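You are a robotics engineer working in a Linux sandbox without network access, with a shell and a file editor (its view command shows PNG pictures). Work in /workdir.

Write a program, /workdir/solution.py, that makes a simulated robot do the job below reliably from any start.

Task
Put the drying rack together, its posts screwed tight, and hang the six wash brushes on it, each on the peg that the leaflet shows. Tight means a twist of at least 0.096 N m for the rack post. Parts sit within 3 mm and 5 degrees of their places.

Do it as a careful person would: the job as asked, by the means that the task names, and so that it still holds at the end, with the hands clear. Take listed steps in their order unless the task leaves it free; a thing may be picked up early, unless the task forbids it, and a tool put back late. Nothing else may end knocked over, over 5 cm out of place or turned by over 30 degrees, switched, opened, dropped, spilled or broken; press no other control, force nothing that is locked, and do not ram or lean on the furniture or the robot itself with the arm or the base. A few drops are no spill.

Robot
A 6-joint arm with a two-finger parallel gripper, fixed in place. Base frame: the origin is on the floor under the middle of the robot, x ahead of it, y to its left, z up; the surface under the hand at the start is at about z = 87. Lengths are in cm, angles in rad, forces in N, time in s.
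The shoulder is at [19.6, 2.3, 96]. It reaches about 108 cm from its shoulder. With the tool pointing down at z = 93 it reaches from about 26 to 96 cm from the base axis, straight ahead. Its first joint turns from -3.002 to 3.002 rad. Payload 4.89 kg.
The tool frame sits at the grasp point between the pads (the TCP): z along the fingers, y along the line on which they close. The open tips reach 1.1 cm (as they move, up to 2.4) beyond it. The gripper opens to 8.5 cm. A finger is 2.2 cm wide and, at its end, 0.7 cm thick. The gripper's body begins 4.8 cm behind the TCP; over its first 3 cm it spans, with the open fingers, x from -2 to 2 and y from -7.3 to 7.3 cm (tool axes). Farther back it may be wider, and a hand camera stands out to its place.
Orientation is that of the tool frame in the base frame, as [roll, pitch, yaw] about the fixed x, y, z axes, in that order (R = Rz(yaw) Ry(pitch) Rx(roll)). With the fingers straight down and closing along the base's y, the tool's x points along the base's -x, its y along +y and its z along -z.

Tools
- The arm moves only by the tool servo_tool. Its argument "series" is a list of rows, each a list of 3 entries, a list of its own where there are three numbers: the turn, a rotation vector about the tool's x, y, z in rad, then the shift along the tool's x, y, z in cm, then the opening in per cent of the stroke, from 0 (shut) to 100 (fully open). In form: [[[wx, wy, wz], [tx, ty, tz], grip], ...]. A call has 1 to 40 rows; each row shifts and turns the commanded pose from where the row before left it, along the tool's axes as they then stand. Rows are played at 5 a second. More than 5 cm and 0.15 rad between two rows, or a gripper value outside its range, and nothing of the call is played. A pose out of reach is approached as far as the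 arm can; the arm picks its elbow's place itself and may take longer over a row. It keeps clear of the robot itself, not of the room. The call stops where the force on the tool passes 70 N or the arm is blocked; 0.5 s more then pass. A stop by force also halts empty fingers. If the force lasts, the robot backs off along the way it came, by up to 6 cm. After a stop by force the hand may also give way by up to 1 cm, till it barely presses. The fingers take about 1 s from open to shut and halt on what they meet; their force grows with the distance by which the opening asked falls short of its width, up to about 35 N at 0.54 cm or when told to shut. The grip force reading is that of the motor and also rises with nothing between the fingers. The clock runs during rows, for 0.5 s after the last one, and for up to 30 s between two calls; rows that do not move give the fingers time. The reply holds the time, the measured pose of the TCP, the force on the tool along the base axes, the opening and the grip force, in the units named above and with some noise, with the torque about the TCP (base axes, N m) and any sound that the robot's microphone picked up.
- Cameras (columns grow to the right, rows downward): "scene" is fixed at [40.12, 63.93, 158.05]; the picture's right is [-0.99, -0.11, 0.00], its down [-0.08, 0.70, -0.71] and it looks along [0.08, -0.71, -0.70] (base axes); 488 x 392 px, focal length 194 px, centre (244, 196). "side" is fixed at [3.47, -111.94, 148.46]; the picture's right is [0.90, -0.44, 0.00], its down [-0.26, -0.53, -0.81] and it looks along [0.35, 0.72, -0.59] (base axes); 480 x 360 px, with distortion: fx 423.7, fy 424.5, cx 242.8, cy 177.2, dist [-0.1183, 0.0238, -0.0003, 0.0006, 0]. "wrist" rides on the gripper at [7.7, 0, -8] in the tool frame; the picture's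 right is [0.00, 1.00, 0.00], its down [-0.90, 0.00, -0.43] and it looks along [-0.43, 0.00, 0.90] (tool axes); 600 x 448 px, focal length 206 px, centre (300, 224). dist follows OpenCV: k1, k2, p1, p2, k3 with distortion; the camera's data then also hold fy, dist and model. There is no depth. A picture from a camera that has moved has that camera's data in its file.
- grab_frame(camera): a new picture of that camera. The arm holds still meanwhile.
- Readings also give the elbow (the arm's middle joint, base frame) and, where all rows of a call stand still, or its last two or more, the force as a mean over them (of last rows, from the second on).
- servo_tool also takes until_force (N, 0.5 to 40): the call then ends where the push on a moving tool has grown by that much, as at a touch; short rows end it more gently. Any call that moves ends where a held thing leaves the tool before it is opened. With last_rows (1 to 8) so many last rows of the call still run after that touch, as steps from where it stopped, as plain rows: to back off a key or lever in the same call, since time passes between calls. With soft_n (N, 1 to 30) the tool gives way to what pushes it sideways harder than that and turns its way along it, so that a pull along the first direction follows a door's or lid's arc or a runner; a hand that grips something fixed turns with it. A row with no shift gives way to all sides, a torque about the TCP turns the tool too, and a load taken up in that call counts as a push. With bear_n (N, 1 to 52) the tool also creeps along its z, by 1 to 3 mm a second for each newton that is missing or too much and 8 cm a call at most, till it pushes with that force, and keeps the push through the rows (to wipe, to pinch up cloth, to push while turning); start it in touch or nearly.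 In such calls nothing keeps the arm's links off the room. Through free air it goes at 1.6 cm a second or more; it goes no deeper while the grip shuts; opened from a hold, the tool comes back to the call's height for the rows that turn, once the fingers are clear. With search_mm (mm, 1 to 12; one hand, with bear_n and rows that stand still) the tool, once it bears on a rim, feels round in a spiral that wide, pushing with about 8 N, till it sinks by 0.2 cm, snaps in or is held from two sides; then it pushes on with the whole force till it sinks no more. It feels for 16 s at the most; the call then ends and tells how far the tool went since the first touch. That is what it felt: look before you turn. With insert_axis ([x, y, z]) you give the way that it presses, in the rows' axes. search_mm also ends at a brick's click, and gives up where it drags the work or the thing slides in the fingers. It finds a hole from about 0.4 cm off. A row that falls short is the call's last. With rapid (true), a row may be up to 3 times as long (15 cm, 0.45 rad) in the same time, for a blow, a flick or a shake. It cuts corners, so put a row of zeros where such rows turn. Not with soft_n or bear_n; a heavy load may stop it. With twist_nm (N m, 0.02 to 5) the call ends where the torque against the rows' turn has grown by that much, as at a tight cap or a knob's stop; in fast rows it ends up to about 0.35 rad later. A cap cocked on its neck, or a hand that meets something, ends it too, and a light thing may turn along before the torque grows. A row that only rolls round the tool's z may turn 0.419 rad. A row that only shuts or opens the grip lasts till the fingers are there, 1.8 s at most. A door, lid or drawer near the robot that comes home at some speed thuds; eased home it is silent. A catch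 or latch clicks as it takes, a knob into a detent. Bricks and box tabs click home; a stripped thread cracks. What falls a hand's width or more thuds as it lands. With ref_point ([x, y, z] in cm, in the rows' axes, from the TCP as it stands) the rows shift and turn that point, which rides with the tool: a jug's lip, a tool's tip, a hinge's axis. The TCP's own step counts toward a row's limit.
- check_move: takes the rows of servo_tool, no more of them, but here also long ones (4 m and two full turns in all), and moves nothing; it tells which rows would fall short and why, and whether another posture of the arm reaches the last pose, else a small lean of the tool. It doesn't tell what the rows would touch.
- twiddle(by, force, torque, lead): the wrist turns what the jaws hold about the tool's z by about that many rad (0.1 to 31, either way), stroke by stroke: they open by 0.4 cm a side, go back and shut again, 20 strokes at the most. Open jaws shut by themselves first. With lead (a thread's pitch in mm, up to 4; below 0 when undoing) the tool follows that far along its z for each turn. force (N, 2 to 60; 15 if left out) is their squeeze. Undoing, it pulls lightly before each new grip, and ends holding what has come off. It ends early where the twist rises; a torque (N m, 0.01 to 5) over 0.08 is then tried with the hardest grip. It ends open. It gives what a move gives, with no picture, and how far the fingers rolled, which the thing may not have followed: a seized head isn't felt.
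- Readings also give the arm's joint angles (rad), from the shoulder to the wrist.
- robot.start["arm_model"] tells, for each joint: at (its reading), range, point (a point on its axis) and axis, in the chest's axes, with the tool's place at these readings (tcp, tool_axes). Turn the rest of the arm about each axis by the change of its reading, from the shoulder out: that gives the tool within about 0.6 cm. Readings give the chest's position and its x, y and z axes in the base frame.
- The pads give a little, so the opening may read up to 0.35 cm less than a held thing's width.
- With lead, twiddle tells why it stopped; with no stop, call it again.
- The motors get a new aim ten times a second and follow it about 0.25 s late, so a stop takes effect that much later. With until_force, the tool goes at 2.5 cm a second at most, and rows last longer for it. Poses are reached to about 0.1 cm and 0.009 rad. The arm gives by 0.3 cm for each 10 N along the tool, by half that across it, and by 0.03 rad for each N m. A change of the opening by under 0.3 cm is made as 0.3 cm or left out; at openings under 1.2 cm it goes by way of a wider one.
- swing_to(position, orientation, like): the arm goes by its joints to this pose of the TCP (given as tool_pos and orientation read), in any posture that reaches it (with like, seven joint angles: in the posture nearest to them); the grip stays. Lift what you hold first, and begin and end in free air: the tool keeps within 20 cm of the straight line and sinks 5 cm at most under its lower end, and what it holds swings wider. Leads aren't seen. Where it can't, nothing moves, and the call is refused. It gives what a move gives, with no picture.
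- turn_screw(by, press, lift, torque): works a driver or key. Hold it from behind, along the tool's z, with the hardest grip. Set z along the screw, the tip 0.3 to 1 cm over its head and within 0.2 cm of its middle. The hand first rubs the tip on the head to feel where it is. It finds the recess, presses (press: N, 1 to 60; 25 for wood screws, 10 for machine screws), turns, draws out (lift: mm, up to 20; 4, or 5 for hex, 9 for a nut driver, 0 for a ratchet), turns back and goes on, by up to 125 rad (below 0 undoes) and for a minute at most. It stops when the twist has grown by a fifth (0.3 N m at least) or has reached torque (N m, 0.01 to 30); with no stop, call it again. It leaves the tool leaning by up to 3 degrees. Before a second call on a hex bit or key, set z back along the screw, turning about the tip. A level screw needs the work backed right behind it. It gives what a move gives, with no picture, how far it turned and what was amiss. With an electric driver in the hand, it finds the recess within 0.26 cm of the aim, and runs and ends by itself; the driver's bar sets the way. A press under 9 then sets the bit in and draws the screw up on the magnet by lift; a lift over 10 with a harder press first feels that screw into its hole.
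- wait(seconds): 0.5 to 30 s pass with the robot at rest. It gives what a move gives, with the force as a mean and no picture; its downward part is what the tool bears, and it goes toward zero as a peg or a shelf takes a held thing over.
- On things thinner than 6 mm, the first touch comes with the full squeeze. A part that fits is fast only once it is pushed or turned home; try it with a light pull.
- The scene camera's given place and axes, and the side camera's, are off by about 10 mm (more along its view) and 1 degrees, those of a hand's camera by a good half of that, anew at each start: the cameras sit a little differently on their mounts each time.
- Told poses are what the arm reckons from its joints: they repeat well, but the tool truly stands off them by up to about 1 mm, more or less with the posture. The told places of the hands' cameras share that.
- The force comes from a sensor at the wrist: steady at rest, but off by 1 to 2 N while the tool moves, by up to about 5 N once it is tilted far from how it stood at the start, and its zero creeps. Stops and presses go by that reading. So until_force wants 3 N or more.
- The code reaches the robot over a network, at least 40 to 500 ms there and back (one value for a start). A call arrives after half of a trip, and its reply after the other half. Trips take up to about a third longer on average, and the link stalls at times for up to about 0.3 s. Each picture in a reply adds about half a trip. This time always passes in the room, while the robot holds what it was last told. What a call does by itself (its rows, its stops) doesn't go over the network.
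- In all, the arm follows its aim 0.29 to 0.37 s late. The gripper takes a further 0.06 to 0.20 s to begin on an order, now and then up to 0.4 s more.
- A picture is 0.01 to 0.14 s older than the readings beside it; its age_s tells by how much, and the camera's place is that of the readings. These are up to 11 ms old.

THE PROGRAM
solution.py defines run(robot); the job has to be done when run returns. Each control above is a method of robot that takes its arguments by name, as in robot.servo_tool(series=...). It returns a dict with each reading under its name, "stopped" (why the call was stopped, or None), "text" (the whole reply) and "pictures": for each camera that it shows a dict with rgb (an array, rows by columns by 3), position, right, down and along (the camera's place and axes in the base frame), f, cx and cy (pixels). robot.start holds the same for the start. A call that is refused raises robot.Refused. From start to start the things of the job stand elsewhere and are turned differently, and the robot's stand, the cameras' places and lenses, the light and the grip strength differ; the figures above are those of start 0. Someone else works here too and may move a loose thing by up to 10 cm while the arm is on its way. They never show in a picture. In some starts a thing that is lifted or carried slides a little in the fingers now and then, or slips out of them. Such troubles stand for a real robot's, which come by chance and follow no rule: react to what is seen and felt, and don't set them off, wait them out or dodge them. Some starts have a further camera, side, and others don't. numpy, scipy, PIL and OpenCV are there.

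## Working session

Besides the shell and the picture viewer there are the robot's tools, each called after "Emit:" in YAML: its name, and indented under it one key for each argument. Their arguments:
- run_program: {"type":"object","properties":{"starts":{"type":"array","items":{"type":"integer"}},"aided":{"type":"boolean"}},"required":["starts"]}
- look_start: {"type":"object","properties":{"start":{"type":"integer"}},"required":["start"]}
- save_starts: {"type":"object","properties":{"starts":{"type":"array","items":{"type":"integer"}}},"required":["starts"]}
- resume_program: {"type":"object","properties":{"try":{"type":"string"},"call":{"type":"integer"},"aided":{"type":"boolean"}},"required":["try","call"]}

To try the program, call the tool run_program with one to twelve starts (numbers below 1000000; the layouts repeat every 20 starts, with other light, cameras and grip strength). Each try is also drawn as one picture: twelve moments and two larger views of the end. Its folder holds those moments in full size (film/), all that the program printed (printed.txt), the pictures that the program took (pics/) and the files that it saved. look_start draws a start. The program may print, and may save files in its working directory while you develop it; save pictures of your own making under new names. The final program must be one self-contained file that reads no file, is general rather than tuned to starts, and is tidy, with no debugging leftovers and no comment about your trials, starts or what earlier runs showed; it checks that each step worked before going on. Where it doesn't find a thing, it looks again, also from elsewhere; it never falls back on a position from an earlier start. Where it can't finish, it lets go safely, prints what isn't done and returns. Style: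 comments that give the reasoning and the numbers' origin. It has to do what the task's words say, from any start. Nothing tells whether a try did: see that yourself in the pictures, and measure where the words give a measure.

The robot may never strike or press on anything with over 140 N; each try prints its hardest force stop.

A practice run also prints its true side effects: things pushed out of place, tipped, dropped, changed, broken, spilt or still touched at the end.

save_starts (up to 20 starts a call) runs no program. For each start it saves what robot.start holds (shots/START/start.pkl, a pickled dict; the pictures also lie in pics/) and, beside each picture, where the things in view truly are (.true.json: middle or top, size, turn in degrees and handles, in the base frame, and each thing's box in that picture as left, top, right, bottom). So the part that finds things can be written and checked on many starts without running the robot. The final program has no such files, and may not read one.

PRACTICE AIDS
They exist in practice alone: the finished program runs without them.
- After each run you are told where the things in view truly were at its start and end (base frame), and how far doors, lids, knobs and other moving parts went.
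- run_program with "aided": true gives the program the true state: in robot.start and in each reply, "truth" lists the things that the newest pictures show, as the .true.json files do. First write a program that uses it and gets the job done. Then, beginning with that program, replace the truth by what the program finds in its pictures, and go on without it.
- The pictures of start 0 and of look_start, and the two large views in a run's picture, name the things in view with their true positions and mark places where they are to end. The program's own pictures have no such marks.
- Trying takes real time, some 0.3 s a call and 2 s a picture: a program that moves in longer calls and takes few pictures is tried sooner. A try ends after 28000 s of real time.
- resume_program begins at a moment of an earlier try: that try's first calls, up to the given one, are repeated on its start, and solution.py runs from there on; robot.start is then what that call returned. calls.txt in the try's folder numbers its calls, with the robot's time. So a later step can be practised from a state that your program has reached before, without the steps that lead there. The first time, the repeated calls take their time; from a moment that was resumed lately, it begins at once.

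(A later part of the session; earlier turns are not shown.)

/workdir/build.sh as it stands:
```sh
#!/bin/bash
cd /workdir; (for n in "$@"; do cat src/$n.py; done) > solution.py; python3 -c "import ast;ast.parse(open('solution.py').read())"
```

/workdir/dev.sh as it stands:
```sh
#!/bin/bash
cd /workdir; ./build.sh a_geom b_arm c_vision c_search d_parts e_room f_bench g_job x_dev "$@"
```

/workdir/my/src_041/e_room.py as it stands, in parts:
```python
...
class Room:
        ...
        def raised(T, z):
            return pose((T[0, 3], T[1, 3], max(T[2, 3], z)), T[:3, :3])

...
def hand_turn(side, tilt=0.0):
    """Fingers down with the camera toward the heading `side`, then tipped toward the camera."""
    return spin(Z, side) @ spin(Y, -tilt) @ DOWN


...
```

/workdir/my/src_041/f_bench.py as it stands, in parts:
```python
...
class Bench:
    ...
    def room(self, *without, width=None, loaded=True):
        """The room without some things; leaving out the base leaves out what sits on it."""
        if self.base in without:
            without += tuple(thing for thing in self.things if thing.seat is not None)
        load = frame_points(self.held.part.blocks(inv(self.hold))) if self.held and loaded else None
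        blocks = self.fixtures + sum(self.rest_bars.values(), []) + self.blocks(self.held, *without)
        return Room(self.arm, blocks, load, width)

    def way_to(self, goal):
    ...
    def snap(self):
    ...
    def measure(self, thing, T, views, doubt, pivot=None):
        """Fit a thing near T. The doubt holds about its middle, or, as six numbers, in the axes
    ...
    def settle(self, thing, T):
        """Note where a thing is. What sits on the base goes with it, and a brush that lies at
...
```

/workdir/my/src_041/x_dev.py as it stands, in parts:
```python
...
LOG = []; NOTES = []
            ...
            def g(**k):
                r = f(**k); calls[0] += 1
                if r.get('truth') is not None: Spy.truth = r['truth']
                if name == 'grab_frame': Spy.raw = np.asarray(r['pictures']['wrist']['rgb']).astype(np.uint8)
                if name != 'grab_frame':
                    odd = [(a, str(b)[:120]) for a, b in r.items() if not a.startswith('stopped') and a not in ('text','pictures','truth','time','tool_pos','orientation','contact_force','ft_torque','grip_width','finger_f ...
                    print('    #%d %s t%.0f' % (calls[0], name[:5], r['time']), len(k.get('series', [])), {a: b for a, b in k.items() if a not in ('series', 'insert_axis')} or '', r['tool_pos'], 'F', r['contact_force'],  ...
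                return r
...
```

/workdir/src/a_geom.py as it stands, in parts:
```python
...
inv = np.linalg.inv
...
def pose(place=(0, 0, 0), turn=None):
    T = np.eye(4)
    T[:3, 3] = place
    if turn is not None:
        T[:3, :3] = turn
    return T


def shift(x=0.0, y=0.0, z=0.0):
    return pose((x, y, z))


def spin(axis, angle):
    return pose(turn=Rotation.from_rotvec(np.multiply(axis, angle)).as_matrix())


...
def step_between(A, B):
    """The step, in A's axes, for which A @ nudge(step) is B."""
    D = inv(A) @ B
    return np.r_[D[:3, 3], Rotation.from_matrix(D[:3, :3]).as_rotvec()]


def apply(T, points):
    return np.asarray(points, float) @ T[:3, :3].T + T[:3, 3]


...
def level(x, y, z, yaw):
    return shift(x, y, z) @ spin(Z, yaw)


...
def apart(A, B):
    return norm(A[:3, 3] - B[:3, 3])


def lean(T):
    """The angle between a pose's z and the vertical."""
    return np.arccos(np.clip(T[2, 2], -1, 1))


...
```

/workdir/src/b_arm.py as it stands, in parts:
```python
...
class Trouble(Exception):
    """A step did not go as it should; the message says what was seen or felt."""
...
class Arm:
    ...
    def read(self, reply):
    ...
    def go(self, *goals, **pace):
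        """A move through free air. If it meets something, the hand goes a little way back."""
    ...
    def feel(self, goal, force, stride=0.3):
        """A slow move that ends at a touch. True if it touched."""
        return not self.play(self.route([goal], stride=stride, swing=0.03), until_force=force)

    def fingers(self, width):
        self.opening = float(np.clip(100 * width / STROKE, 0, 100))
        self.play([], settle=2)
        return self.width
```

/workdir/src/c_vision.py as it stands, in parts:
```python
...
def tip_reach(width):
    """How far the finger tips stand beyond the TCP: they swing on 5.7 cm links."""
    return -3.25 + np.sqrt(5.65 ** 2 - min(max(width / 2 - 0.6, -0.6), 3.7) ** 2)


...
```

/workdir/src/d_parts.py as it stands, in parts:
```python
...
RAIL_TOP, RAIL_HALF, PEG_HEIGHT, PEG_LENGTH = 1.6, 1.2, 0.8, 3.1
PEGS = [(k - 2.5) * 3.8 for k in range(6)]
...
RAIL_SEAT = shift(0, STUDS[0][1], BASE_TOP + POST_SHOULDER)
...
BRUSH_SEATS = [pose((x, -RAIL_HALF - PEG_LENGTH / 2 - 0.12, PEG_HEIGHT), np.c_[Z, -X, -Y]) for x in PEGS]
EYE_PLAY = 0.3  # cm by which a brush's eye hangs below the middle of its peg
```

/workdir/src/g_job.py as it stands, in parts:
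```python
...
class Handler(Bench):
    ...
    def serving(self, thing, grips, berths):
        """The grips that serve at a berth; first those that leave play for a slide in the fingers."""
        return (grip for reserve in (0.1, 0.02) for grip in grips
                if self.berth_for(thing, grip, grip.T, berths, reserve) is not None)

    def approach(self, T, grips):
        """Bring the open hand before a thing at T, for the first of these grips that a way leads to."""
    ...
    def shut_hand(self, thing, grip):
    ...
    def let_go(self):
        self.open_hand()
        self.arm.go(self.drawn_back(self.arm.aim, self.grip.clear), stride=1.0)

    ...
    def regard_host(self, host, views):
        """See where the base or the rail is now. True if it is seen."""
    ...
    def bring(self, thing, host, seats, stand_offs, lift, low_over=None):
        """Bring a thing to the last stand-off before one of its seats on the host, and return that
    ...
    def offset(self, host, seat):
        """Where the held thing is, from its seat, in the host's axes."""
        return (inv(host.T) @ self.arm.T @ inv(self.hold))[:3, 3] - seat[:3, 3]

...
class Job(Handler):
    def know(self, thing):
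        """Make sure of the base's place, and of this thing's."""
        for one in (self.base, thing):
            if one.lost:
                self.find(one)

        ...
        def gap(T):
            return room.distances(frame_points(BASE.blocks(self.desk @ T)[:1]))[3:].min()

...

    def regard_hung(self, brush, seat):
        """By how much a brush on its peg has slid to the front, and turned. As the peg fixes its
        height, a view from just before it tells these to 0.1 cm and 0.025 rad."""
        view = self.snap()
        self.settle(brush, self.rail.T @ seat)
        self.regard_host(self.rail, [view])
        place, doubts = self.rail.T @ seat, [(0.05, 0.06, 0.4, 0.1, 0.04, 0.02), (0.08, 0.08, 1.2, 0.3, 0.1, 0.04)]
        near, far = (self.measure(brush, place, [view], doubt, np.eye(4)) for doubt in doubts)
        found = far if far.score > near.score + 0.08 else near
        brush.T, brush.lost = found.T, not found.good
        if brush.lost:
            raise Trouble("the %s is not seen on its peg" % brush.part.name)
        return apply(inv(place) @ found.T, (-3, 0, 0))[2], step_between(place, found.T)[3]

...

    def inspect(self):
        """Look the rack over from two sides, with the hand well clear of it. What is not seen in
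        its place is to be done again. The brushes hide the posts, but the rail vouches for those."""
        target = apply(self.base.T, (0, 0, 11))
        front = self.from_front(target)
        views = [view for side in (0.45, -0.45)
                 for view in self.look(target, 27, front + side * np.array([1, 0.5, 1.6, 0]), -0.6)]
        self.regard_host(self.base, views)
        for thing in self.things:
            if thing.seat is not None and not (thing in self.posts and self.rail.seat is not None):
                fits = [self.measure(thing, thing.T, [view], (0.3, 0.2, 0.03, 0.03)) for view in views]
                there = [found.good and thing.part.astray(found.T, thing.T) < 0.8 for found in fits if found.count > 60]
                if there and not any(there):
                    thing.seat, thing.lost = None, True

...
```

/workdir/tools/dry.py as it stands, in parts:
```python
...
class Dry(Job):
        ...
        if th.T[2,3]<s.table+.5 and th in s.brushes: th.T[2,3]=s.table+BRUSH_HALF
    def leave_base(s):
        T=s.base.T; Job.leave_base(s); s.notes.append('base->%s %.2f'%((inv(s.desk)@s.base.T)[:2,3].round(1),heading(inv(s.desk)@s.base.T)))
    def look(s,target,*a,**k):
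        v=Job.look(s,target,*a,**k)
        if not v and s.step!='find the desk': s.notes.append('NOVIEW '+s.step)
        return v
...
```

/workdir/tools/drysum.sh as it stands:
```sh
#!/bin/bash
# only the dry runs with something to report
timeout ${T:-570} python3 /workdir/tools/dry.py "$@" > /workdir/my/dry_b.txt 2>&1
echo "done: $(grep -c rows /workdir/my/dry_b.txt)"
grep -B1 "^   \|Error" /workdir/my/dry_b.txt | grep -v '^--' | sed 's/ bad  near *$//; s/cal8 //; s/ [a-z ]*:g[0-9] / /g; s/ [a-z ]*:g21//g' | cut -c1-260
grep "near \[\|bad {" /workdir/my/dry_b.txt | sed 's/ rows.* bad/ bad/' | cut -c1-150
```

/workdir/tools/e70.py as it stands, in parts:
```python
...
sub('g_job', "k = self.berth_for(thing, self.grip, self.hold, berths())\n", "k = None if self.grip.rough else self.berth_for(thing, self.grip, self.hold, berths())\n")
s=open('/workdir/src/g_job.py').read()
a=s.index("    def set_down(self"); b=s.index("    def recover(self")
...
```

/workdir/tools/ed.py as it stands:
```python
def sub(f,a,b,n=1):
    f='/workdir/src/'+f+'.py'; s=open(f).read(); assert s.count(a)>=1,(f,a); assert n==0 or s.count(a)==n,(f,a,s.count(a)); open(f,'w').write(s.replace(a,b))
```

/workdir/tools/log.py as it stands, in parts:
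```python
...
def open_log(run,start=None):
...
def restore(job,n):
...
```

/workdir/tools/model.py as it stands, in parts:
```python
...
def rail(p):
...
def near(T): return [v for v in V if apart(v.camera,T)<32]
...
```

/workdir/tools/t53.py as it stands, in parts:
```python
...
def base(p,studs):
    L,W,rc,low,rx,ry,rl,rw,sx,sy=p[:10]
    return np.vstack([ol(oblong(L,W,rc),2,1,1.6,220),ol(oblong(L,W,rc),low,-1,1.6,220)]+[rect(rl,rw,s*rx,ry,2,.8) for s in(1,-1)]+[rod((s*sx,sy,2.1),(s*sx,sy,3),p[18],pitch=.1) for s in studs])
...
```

```bash
cd /workdir && awk '/^== black brush/{c++} c>=2' runs/046_start314/printed.txt | grep -v "fit base\|servo" | grep -v "v\[2[01]\]" | cut -c1-135 | head -50
```

```text
== black brush #50 cpu 3
    #52 view 7
      fit rail v[7] s0.75 l0.60 n454 step [-0.005  0.011  0.004  0.005 -0.    -0.   ] mid [ 46.903 -63.463 106.573]
      fit black brush v[7] s0.49 l0.56 n202 step [ 0.001 -0.051 -0.115  0.055  0.002 -0.019] mid [ 47.11  -72.971 100.623]
      fit black brush v[7] s0.55 l0.55 n166 step [-0.008 -0.043 -0.297  0.271  0.04  -0.027] mid [ 47.062 -72.955 100.616]
== white brush #52 cpu 4
    #54 view 8
      fit rail v[8] s0.72 l0.63 n455 step [ 0.006  0.011  0.009  0.008 -0.     0.   ] mid [ 46.958 -63.423 106.551]
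      fit white brush v[8] s0.49 l0.95 n195 step [-0.002 -0.065  0.232 -0.033  0.03  -0.012] mid [ 46.327 -69.24  100.333]
      fit white brush v[8] s0.73 l0.95 n189 step [ 0.057 -0.077 -0.246  0.191  0.076 -0.021] mid [ 46.519 -69.229 100.424]
    #60 view 9
      fit rail v[9] s0.70 l0.61 n457 step [ 0.005  0.024  0.005  0.011 -0.    -0.   ] mid [ 46.944 -63.437 106.562]
      fit white brush v[9] s0.78 l0.87 n193 step [ 0.025 -0.027 -0.321 -0.001  0.022 -0.026] mid [ 46.916 -69.078 100.416]
      fit white brush v[9] s0.78 l0.87 n193 step [ 0.044 -0.028 -0.297 -0.005  0.021 -0.026] mid [ 46.899 -69.079 100.434]
== blue brush #60 cpu 5
    #62 view 10
      fit rail v[10] s0.68 l0.62 n462 step [ 0.006  0.025  0.001  0.011 -0.     0.   ] mid [ 46.925 -63.44  106.579]
      fit blue brush v[10] s0.49 l0.72 n207 step [ 0.003  0.067 -0.325 -0.004  0.027  0.015] mid [ 46.526 -65.43  100.182]
      fit blue brush v[10] s0.74 l0.72 n179 step [-0.042  0.055 -0.914 -0.162  0.077  0.025] mid [ 46.804 -65.432 100.178]
    #68 view 11
      fit rail v[11] s0.69 l0.62 n459 step [-0.     0.027  0.006  0.012 -0.     0.   ] mid [ 46.964 -63.439 106.576]
      fit blue brush v[11] s0.79 l0.74 n208 step [ 0.003  0.005 -0.276 -0.005  0.042  0.015] mid [ 46.446 -65.505 100.17 ]
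      fit blue brush v[11] s0.80 l0.74 n208 step [-0.001  0.003 -0.263 -0.006  0.041  0.014] mid [ 46.441 -65.506 100.165]
== green brush #68 cpu 6
    #70 view 12
      fit rail v[12] s0.72 l0.62 n463 step [-0.011  0.015  0.011  0.013 -0.    -0.001] mid [ 46.963 -63.458 106.56 ]
      fit green brush v[12] s0.59 l0.75 n220 step [ 0.008 -0.072 -0.124  0.135  0.011 -0.012] mid [ 46.081 -61.662  99.947]
      fit green brush v[12] s0.70 l0.76 n196 step [-0.024 -0.053 -0.066  0.259  0.106 -0.028] mid [ 45.42  -61.695  99.894]
    #76 view 13
      fit rail v[13] s0.73 l0.61 n459 step [-0.009  0.014  0.019  0.014 -0.     0.   ] mid [ 47.005 -63.439 106.562]
      fit green brush v[13] s0.78 l0.63 n223 step [-0.006  0.029 -0.324 -0.056  0.04   0.015] mid [ 46.145 -61.698  99.942]
      fit green brush v[13] s0.78 l0.63 n221 step [-0.029  0.033 -0.347 -0.057  0.041  0.016] mid [ 46.162 -61.698  99.921]
== yellow brush #76 cpu 7
    #78 view 14
      fit rail v[14] s0.72 l0.60 n464 step [-0.01   0.023 -0.002  0.007 -0.     0.   ] mid [ 46.99  -63.443 106.585]
      fit yellow brush v[14] s0.55 l0.89 n243 step [ 0.004 -0.082 -0.381  0.128  0.017 -0.006] mid [ 45.952 -57.891  99.776]
      fit yellow brush v[14] s0.79 l0.89 n206 step [ 0.042 -0.065 -0.287  0.222  0.114 -0.027] mid [ 45.217 -57.89   99.794]
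    #84 view 15
      fit rail v[15] s0.73 l0.61 n464 step [-0.012  0.022  0.008  0.011 -0.    -0.   ] mid [ 46.952 -63.435 106.604]
      fit yellow brush v[15] s0.80 l0.88 n251 step [ 0.01   0.018 -0.432 -0.045  0.067  0.011] mid [ 45.63  -57.899  99.796]
      fit yellow brush v[15] s0.79 l0.88 n250 step [-0.003  0.019 -0.451 -0.048  0.069  0.011] mid [ 45.644 -57.897  99.784]
== red brush #84 cpu 8
    #86 view 16
      fit rail v[16] s0.71 l0.60 n477 step [-0.011  0.009  0.008  0.008  0.    -0.   ] mid [ 46.957 -63.42  106.643]
      fit red brush v[16] s0.44 l0.73 n270 step [ 0.007  0.034  0.115  0.062 -0.009  0.002] mid [ 45.192 -54.053  99.601]
      fit red brush v[16] s0.71 l0.74 n193 step [ 0.013  0.034 -0.435 -0.265  0.108  0.027] mid [ 44.957 -54.146  99.627]
    #92 view 17
      fit rail v[17] s0.72 l0.59 n474 step [-0.009  0.015  0.008  0.009  0.    -0.   ] mid [ 46.963 -63.43  106.609]
      fit red brush v[17] s0.79 l0.80 n266 step [-0.049 -0.017 -0.591  0.014  0.021 -0.003] mid [ 45.692 -54.026  99.558]
      fit red brush v[17] s0.80 l0.80 n267 step [-0.131 -0.012 -0.681  0.016  0.026 -0.003] mid [ 45.76  -54.015  99.483]
```

```bash
cd /workdir/tools && cat > t80.py <<'EOF'
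from t73 import *
from multiprocessing import Pool
def variants(job,k,v):
    job.regard_host(job.rail,[v]); place=job.rail.T@raised(BRUSH_SEATS[k],-EYE_PLAY); b=job.brushes[k]
    m=lambda P,d: job.measure(b,P,[v],d,np.eye(4))
    fs=[m(place,(0.05,0.06,0.4,0.1,0.04,0.02)),m(place,(0.08,0.08,1.2,0.3,0.1,0.04))]+[m(place@spin(X,t),(0.08,0.08,1.2,0.12,0.1,0.04)) for t in (.2,-.2)]
    return [(f.score,-apply(inv(place)@f.T,(-3,0,0))[2],np.degrees(step_between(place,f.T)[3])) for f in fs]
def one(run):
    job=open_log(run); out=[]
    for k in range(6):
        n=[m for m,g in enumerate(job.G) if g['state'][7+k][2] is not None]
        if not n: return []
        v=restore(job,n[0]-1); job.brushes[k].lost=False; out.append(variants(job,k,v))
    return out
if __name__=='__main__':
    for run,pairs in (('045',[(k,6+k) for k in range(6)]),('046',[(5,7),(4,8),(3,10),(2,12),(1,14),(0,16)])):
        job=open_log(run)
        for k,n in pairs:
            v=restore(job,n); job.brushes[k].lost=False; print(k,np.array(variants(job,k,v)).ravel())
    with Pool(2) as p: r=np.array(sum(p.map(one,sys.argv[1:]),[]))
    best=r[np.arange(len(r)),1+r[:,1:,0].argmax(1)]; gain=best[:,0]-r[:,0,0]
    for i in np.argsort(-gain)[:8]: print(i%6,r[i,0],best[i])
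    for i in np.argsort(r[:,0,0])[:6]: print('low',i%6,r[i,0],best[i])
EOF
python3 t80.py $(cd ../runs; ls -d 0{2[0-4],3[3-9],40}_start3[01]* 2>/dev/null) 2>&1 | tr -s ' '
```

```text
0 [ 0.48 -0.18 -7.64 0.76 0.21 -13.76 0.36 -0.4 6.08 0.65 0.04 -12.93]
1 [ 0.62 0.48 10.1 0.78 0.05 12.34 0.78 -0.01 12.1 0.4 -0.21 -9.97]
2 [ 0.55 0.07 6.86 0.77 -0.33 12.4 0.77 -0.32 12.22 0.64 -0.33 2.71]
3 [ 0.5 0.5 -5.91 0.76 0.8 -10.43 0.49 0.56 3.44 0.75 0.77 -10.6 ]
4 [ 0.79 0.27 9.49 0.78 0.26 10.61 0.78 0.25 10.62 0.64 0.27 0.15]
5 [ 0.56 0.2 8.54 0.71 0.06 14.21 0.7 0.04 14.62 0.58 0.12 -9.55]
5 [ 0.59 0.2 4.99 0.67 0.04 13.64 0.69 -0.06 14.83 0.48 0.26 -7.85]
4 [ 0.49 -0.36 -0.84 0.73 0.01 10.88 0.73 -0.03 12.15 0.69 0.07 4.16]
3 [ 0.5 0.26 -0.15 0.74 0.61 -7.5 0.39 0.43 12.47 0.47 0.36 -10.14]
2 [ 0.59 0.09 7.74 0.72 -0.23 11.97 0.64 -0.3 14.32 0.43 -0.03 -6.54]
1 [ 0.4 0.1 -0.46 0.79 -0.04 12.77 0.79 -0.07 12.7 0.41 0.41 -7.96]
0 [ 0.44 -0.08 3.76 0.73 0.13 -15.52 0.42 0.3 5.1 0.53 -0.18 -13.57]
4 [ 0.56 0.07 -1.87] [0.68 0.09 1.36]
5 [ 0.65 0.12 -1.36] [ 0.73 0.18 -5.8 ]
1 [ 0.75 0.15 -2.54] [ 0.82 0.22 -4.27]
4 [ 0.58 -0.04 -2.32] [ 0.64 -0.08 -2.78]
4 [ 0.62 -0.11 0.83] [ 0.66 0.33 -5.6 ]
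4 [ 0.64 -0.01 -0.45] [ 0.68 -0.07 0.22]
5 [ 0.6 -0.05 -2.34] [0.64 0.25 3.58]
5 [0.75 0.02 2.93] [0.78 0.09 4.56]
low 4 [ 0.56 0.07 -1.87] [0.68 0.09 1.36]
low 5 [0.56 0.04 2.24] [0.59 0.11 5.97]
low 4 [ 0.58 -0.04 -2.32] [ 0.64 -0.08 -2.78]
low 0 [ 0.59 -0.09 0.05] [ 0.61 0. -4.83]
low 5 [ 0.6 -0.05 -2.34] [0.64 0.25 3.58]
low 3 [ 0.62 -0.07 -0.73] [ 0.63 -0.01 0.64]
```

```bash
cd /workdir/tools && python3 - <<'EOF'
from ed import sub
sub('g_job', 'found = far if far.score > near.score + 0.08 else near', 'found = far if far.score > near.score + 0.05 else near')
sub('g_job', '''    def hang_brush(self, k):
''', '''    def level_rail(self):
        """With each touch of a brush the rail creeps back on the posts, and tips. Its lower edge is
        then hindmost, so a nudge from behind, with the side of the fingers, rights it."""
        if lean(self.rail.T) < 0.05:
            return
        tips, back = tip_reach(self.arm.fingers(1.4)), self.base.T[:3, 1]
        for x, side, tilt in itertools.product((0, -3.8, 3.8), (-np.pi / 2, np.pi / 2), (0, 0.3, -0.3)):
            edge = self.base.T @ RAIL_SEAT @ shift(x, RAIL_HALF + 1.1, -0.4)  # a finger is 2.2 cm wide
            at = edge @ spin(Y, tilt) @ hand_turn(side) @ shift(z=-tips)
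            before = pose(1.5 * back) @ at
            way = self.room(self.rail).gap(at) > 0.5 and self.way_to(before)
            if way:
                self.arm.go(*way)
                self.arm.feel(pose(-0.25 * back) @ at, 3.0, stride=0.1)
                self.arm.go(before, raised(before, 5), stride=1.0)
                self.rail.T, self.rail.seat = self.base.T @ RAIL_SEAT, RAIL_SEAT
                return

    def hang_brush(self, k):
''')
sub('g_job', '''        for step in frame + brushes + [(name, self.check_brush, k) for name, _, k in brushes[::-1]]:
''', '''        checks = [(name, self.check_brush, k) for name, _, k in brushes[::-1]]
        for step in [*frame, *brushes, ("level the rail", self.level_rail), *checks, ("level the rail", self.level_rail)]:
''')
EOF
cd /workdir; cat >> src/y15.py <<'EOF'
_lr = Job.level_rail
def _lr2(self):
    def tilts(): self.snap(); return [t.get('tilt') for t in LOG[-1]['truth'] or [] if 'rail' in t['name'] or 'wash' in t['name']]
    a = tilts(); l = np.degrees(lean(self.rail.T)); _lr(self); self.robot.wait(seconds=5)
    NOTES.append('level est %.1f %s -> %s' % (l, a, tilts()))
Job.level_rail = _lr2
EOF
./dev.sh z_res y15 z_arg
```

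```text
(no output)
```

Emit:
resume_program:
  try: "040_start314"
  call: 251
  aided: true

```text
start 314: the program ran to its end; ended at 954 s after 125 calls; force stops 0; side effects: none; picture: runs/047_start314/film.png
truly, at the start (base frame, cm): drying rack base middle [47.6, -65.2, 88.6], turned -85.0 degrees; drip dish middle [35.9, -55.6, 87.8], turned -91.0 degrees; drip dish middle [37.2, -68.4, 87.8], turned -90.0 degrees; peg rail middle [28.0, -63.4, 87.8], turned -91.0 degrees; red wash brush middle [31.5, -35.2, 88.5], turned -100.0 degrees; yellow wash brush middle [33.9, -23.2, 88.5], turned -100.0 degrees; green wash brush middle [30.4, -43.4, 88.5], turned -100.0 degrees; blue wash brush middle [33.5, -27.3, 88.5], turned -100.0 degrees; white wash brush middle [31.5, -39.4, 88.5], turned -100.0 degrees; black wash brush middle [33.2, -31.4, 88.5], turned -100.0 degrees; rack post middle [45.0, -37.0, 97.6], turned -90.0 degrees; rack post middle [45.1, -43.4, 97.6], turned -90.0 degrees; lid middle [62.0, -29.0, 103.7], turned -180.0 degrees; post holder middle [45.0, -40.2, 88.1], turned -90.0 degrees; glass storage jar middle [62.0, -29.0, 95.2], turned -180.0 degrees; brush rest middle [33.0, -33.4, 87.6], turned -100.0 degrees
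truly, at the end (base frame, cm): drying rack base middle [46.2, -63.6, 88.6], turned -84.0 degrees; drip dish middle [43.9, -58.0, 89.1], turned -84.0 degrees; drip dish middle [45.1, -69.5, 89.1], turned -84.0 degrees; peg rail middle [47.1, -63.5, 106.6], turned -84.0 degrees; red wash brush middle [44.8, -54.2, 99.7], turned -84.0 degrees; yellow wash brush middle [45.5, -57.9, 99.9], turned -82.0 degrees; green wash brush middle [45.7, -61.7, 100.1], turned -86.0 degrees; blue wash brush middle [46.0, -65.5, 100.3], turned -84.0 degrees; white wash brush middle [46.6, -69.3, 100.5], turned -85.0 degrees; black wash brush middle [46.8, -73.1, 100.7], turned -87.0 degrees; rack post middle [47.9, -55.7, 98.4], turned 96.0 degrees; rack post middle [49.4, -70.9, 98.4], turned 96.0 degrees; drying rack leaflet middle [67.1, -61.6, 100.3], turned -90.0 degrees; dropper middle [40.0, -83.0, 87.7], turned -160.0 degrees; post holder middle [45.0, -40.2, 88.1], turned -90.0 degrees; brush rest middle [33.0, -33.4, 87.6], turned -100.0 degrees
truly, parts that move: art cupboard drawer slides from 0 (shut) to 445 (open) mm: 0 at the start, 0 to 0 on the way, 0 at the end
72]
      fit black brush v[26] s0.73 l0.59 n245 step [-0.091 -0.124 -0.65  -0.008  0.034  0.014] mid [ 47.093 -73.257 100.576]
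                                                                                                                                                                                                                                                                                                                                                                                                                                                                                                                                                                                                                                                                                                                                                                                                                                                                                                                                                                                                                                                                                                                                                                                                                                                                                                                                                                                                                                                                                                                                                                                                                                                                                                                                                                                                                                                                                                                                                                            
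[('red', -100.0), ('yel', -67.0), ('gre', -69.0), ('blu', -95.0), ('whi', -72.0), ('bla', -70.0)]
level est 4.4 [4, 2, 2, 2, 1, 3, 2] -> [0, 3, 3, 3, 3, 2, 4]
#106 red brush: the red brush does not hang square
level est 3.2 [3, 2, 2, 2, 3, 3, 1] -> [0, 0, 0, 0, 0, 0, 1]
missing ['base', 'holder']
[('peg rail', 0), ('red wash brush', 0), ('yellow wash brush', 0), ('green wash brush', 0), ('blue wash brush', 0), ('white wash brush', 0), ('black wash brush', 1)]
cpu 13
```

```bash
cd /workdir/tools && python3 - <<'EOF'
s=open('/workdir/src/g_job.py').read()
a=s.index('    def level_rail(self):'); b=s.index('    def inspect(self):')
s=s[:a]+'''    def hang_brush(self, k):
        brush, rail, seat = self.brushes[k], self.rail, BRUSH_SEATS[k]
        hung = raised(seat, -EYE_PLAY)
        self.know(brush)
        if brush.seat is not None:
            return
        if not self.held and apart(brush.T, rail.T @ hung) < 1.7:  # somewhere along its peg
            return self.square_brush(brush, hung, self.face_brush(brush, hung), 0.3)
        self.bring(brush, rail, [seat], [(0, -3.6, 0), (0, -2.5, 0)], 2.0, level(PEGS[k] / 2, -7.0, 3.0, np.pi / 2))
        start = self.arm.aim
        self.arm.feel(pose(-self.offset(rail, seat)[1] * rail.T[:3, 1]) @ start, 3.0, stride=0.2)
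        if self.offset(rail, seat)[1] < -0.3:
            self.arm.go(start, stride=0.5)
            raise Trouble("the %s met the peg's knob" % brush.part.name)
        self.arm.go(raised(self.arm.aim, 0.07 - EYE_PLAY), stride=0.1)
        self.let_go()
        self.square_brush(brush, hung, self.grip, 0.2)

    def check_brush(self, k):
        """A brush that slips from the fingers can strike those that hang, so each gets a second look."""
        self.brushes[k].seat = None
        self.hang_brush(k)

    def face_brush(self, brush, seat):
        """Bring the open hand before a brush on its peg, and return the grip that it is ready for."""
        place = self.rail.T @ seat
        grip = self.approach(place, self.serving(brush, brush.part.grips, [[place]]))
        if grip is None:
            raise Trouble("the hand can't get before the %s" % brush.part.name)
        return grip

    def regard_hung(self, brush, seat):
        """By how much a brush on its peg has slid to the front, and turned. As the peg fixes its
        height, a view from just before it tells these to 0.1 cm and 0.025 rad."""
        view = self.snap()
        self.settle(brush, self.rail.T @ seat)
        self.regard_host(self.rail, [view])
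        place, doubts = self.rail.T @ seat, [(0.05, 0.06, 0.4, 0.1, 0.04, 0.02), (0.08, 0.08, 1.2, 0.3, 0.1, 0.04)]
        near, far = (self.measure(brush, place, [view], doubt, np.eye(4)) for doubt in doubts)
        found = far if far.score > near.score + 0.05 else near
        brush.T, brush.lost = found.T, not found.good
        if brush.lost:
            raise Trouble("the %s is not seen on its peg" % brush.part.name)
        return apply(inv(place) @ found.T, (-3, 0, 0))[2], step_between(place, found.T)[3]

    def square_brush(self, brush, seat, grip, slack):
        """If the brush before the hand has slid or turned on its peg, take it again, which turns it
        square, and move it most of the way back: the measure has its error, too."""
        slid, turned = self.regard_hung(brush, seat)
        if lean(self.rail.T) > 0.04:  # about half of the task's 5 degrees
            self.level_rail()
            grip = self.face_brush(brush, seat)
            slid, turned = self.regard_hung(brush, seat)
        if abs(slid) > slack or abs(turned) > 0.07:
            here, there = (self.rail.T @ seat @ shift(z=share * slid) @ grip.T for share in (1.0, 0.2))
            self.arm.go(here, stride=0.7)
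            self.shut_hand(brush, grip)
            self.arm.go(raised(here, 0.25), raised(there, 0.25), raised(there, 0.07), stride=0.1)
            self.let_go()
            slid, turned = self.regard_hung(brush, seat)
        if abs(slid) > 0.35 or abs(turned) > 0.09:
            raise Trouble("the %s does not hang square" % brush.part.name)
        brush.seat = RAIL_SEAT @ seat

    def level_rail(self):
        """With each touch of a brush the rail creeps back on the posts, and tips. Its lower edge is
        then hindmost, so a nudge from behind, with the side of the fingers, rights it."""
        tips, back = tip_reach(self.arm.fingers(1.4)), self.base.T[:3, 1]
        for x, side, tilt in itertools.product((0, -3.8, 3.8), (-np.pi / 2, np.pi / 2), (0, 0.3, -0.3)):
            edge = self.base.T @ RAIL_SEAT @ shift(x, RAIL_HALF + 1.1, -0.4)  # a finger is 2.2 cm wide
            at = edge @ spin(Y, tilt) @ hand_turn(side) @ shift(z=-tips)
            behind = pose(1.5 * back) @ at
            way = self.room(self.rail).gap(at) > 0.5 and self.way_to(behind)
            if way:
                self.arm.go(*way)
                self.arm.feel(pose(-0.25 * back) @ at, 3.0, stride=0.1)
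                self.arm.go(behind, stride=1.0)
                self.rail.T, self.rail.seat = self.base.T @ RAIL_SEAT, RAIL_SEAT
                return

'''+s[b:]
open('/workdir/src/g_job.py','w').write(s)
from ed import sub
sub('g_job', '''        checks = [(name, self.check_brush, k) for name, _, k in brushes[::-1]]
        for step in [*frame, *brushes, ("level the rail", self.level_rail), *checks, ("level the rail", self.level_rail)]:
''', '''        for step in frame + brushes + [(name, self.check_brush, k) for name, _, k in brushes[::-1]]:
''')
# dry runs: let the rail tip after the 1st and the 6th brush, and once in the checks
s=open('/workdir/tools/dry.py').read()
if 'regard_hung' not in s:
    s=s.replace("    def leave_base(s):","""    def regard_hung(s,brush,seat):
        r=Job.regard_hung(s,brush,seat); s.nh=getattr(s,'nh',0)+1
        if s.nh in (1,7,14): s.rail.T=s.base.T@RAIL_SEAT@spin(X,.05)
        return (.4,0) if s.nh in (4,10,11) else r
    def level_rail(s):
        Job.level_rail(s)
        if lean(s.rail.T)>.01: s.notes.append('NOLEVEL'); print('no level'); s.rail.T,s.rail.seat=s.base.T@RAIL_SEAT,RAIL_SEAT
    def leave_base(s):""")
    open('/workdir/tools/dry.py','w').write(s)
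EOF
cd /workdir;  T=570 tools/drysum.sh $(seq 0 19) $(seq 2000 2015)
```

```text
done: 36
0 rows 1524 cpu 8 short -1.7 rail:g1
   black brush: the black brush does not hang square x1
1 rows 1581 cpu 9 short -9.4 post:g2
   black brush: the black brush does not hang square x1
2 rows 1698 cpu 16 short -0.8 base->[-3. -8.] 0.00
   black brush: the black brush does not hang square x1
3 rows 1639 cpu 15 short -0.7 base->[-5.  -3.5] -0.00 rail:g1
   black brush: the black brush does not hang square x1
4 rows 1601 cpu 8 short -4.2 post:g1
   black brush: the black brush does not hang square x1
5 rows 1737 cpu 13 short -1.9 base->[ 0.  -0.5] 0.00
   black brush: the black brush does not hang square x1
6 rows 1559 cpu 7 short 0.4 cal8
   black brush: the black brush does not hang square x1
7 rows 1792 cpu 16 short -0.6 base->[-3.  -4.5] -0.00 gree:g2 gree:g4
   green brush: the green brush has to be taken another way x1; black brush: the black brush does not hang square x1
8 rows 1619 cpu 7 short -6.7 rail:g1
   black brush: the black brush does not hang square x1
9 rows 1661 cpu 8 short -8.5
   black brush: the black brush does not hang square x1
10 rows 1642 cpu 7 short 0.1
   black brush: the black brush does not hang square x1
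11 rows 1765 cpu 23 short -1.4 base->[ 0.  -0.5] 0.00
   black brush: the black brush does not hang square x1
12 rows 1613 cpu 15 short -3.0 bad  near ['lid 1.7 red brush']
   black brush: the black brush does not hang square x1
13 rows 1615 cpu 8 short -9.9 post:g1
   black brush: the black brush does not hang square x1
14 rows 1677 cpu 13 short -0.7 base->[-2.  -1.5] 0.00
   black brush: the black brush does not hang square x1
15 rows 1566 cpu 7 short -1.5 rail:g1
   black brush: the black brush does not hang square x1
16 rows 1947 cpu 25 short -0.8 base->[-2.  -2.5] -0.10 dish:g24 dish:g16 base->[ -9.  -10.5] 0.00 rail:g16 yell:g18 gree:g18 blue:g18
   black brush: the black brush does not hang square x1
17 rows 1604 cpu 7 short -7.5 bad  near ['lid 0.9 black brush']
   black brush: the black brush does not hang square x1
18 rows 1573 cpu 7 short -3.4 post:g1 rail:g1
   black brush: the black brush does not hang square x1
19 rows 1829 cpu 15 short -2.7 base->[-0.  -0.5] 0.00 post:g1
   black brush: the black brush does not hang square x1
(4, 9)2000 rows 1655 cpu 8 short -9.9 bad  near ['lid 1.7 left post']
   black brush: the black brush does not hang square x1
(0, 12)2001 rows 1597 cpu 8 short -3.1 blue:g2
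   black brush: the black brush does not hang square x1
(16, 17)2002 rows 1832 cpu 34 short -6.5 base->[ 0. -0.] -0.00 blac:g15
   black brush: the black brush has to be taken another way x1; black brush: the black brush does not hang square x1
(15, 17)2003 rows 1729 cpu 12 short -5.8 whit:g23 NOLEVEL blac:g23
   no level x1; black brush: the black brush does not hang square x1
(14, 9)2004 rows 1573 cpu 7 short -7.2 blac:g2
   black brush: the black brush does not hang square x1
(6, 12)2005 rows 1662 cpu 17 short -1.5 blac:g2
   black brush: the black brush does not hang square x1
(3, 17)2006 rows 1865 cpu 10 short -8.2 whit:g5 blac:g15
   white brush: the white brush has to be taken another way x1; black brush: the black brush has to be taken another way x1; black brush: the black brush does not hang square x1
(7, 17)2007 rows 1906 cpu 10 short -8.4 blac:g15 bad  near ['lid 0.9 black brush']
   white brush: the white brush has to be taken another way x1; black brush: the black brush has to be taken another way x1; black brush: the black brush does not hang square x1
(13, 9)2008 rows 1656 cpu 7 short -7.4
   black brush: the black brush does not hang square x1
(18, 12)2009 rows 1611 cpu 14 short -1.1
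   black brush: the black brush does not hang square x1
(15, 17)2010 rows 1892 cpu 16 short -8.2 blac:g3
   black brush: the black brush does not hang square x1
(14, 17)2011 rows 1649 cpu 8 short -7.4 blac:g23
   black brush: the black brush does not hang square x1
(17, 9)2012 rows 1577 cpu 7 short -9.9
   black brush: the black brush does not hang square x1
(9, 12)2013 rows 1616 cpu 7 short -4.1 blac:g2
   black brush: the black brush does not hang square x1
(7, 17)2014 rows 1905 cpu 11 short -7.9 blac:g15 bad  near ['lid 1.0 black brush']
   white brush: the white brush has to be taken another way x1; black brush: the black brush has to be taken another way x1; black brush: the black brush does not hang square x1
(15, 17)2015 rows 1758 cpu 9 short -6.4 blac:g1
   black brush: the black brush does not hang square x1
12 bad  near ['lid 1.7 red brush']
17 bad  near ['lid 0.9 black brush']
(4, 9)2000 bad  near ['lid 1.7 left post']
(7, 17)2007 bad  near ['lid 0.9 black brush']
(7, 17)2014 bad  near ['lid 1.0 black brush']
```

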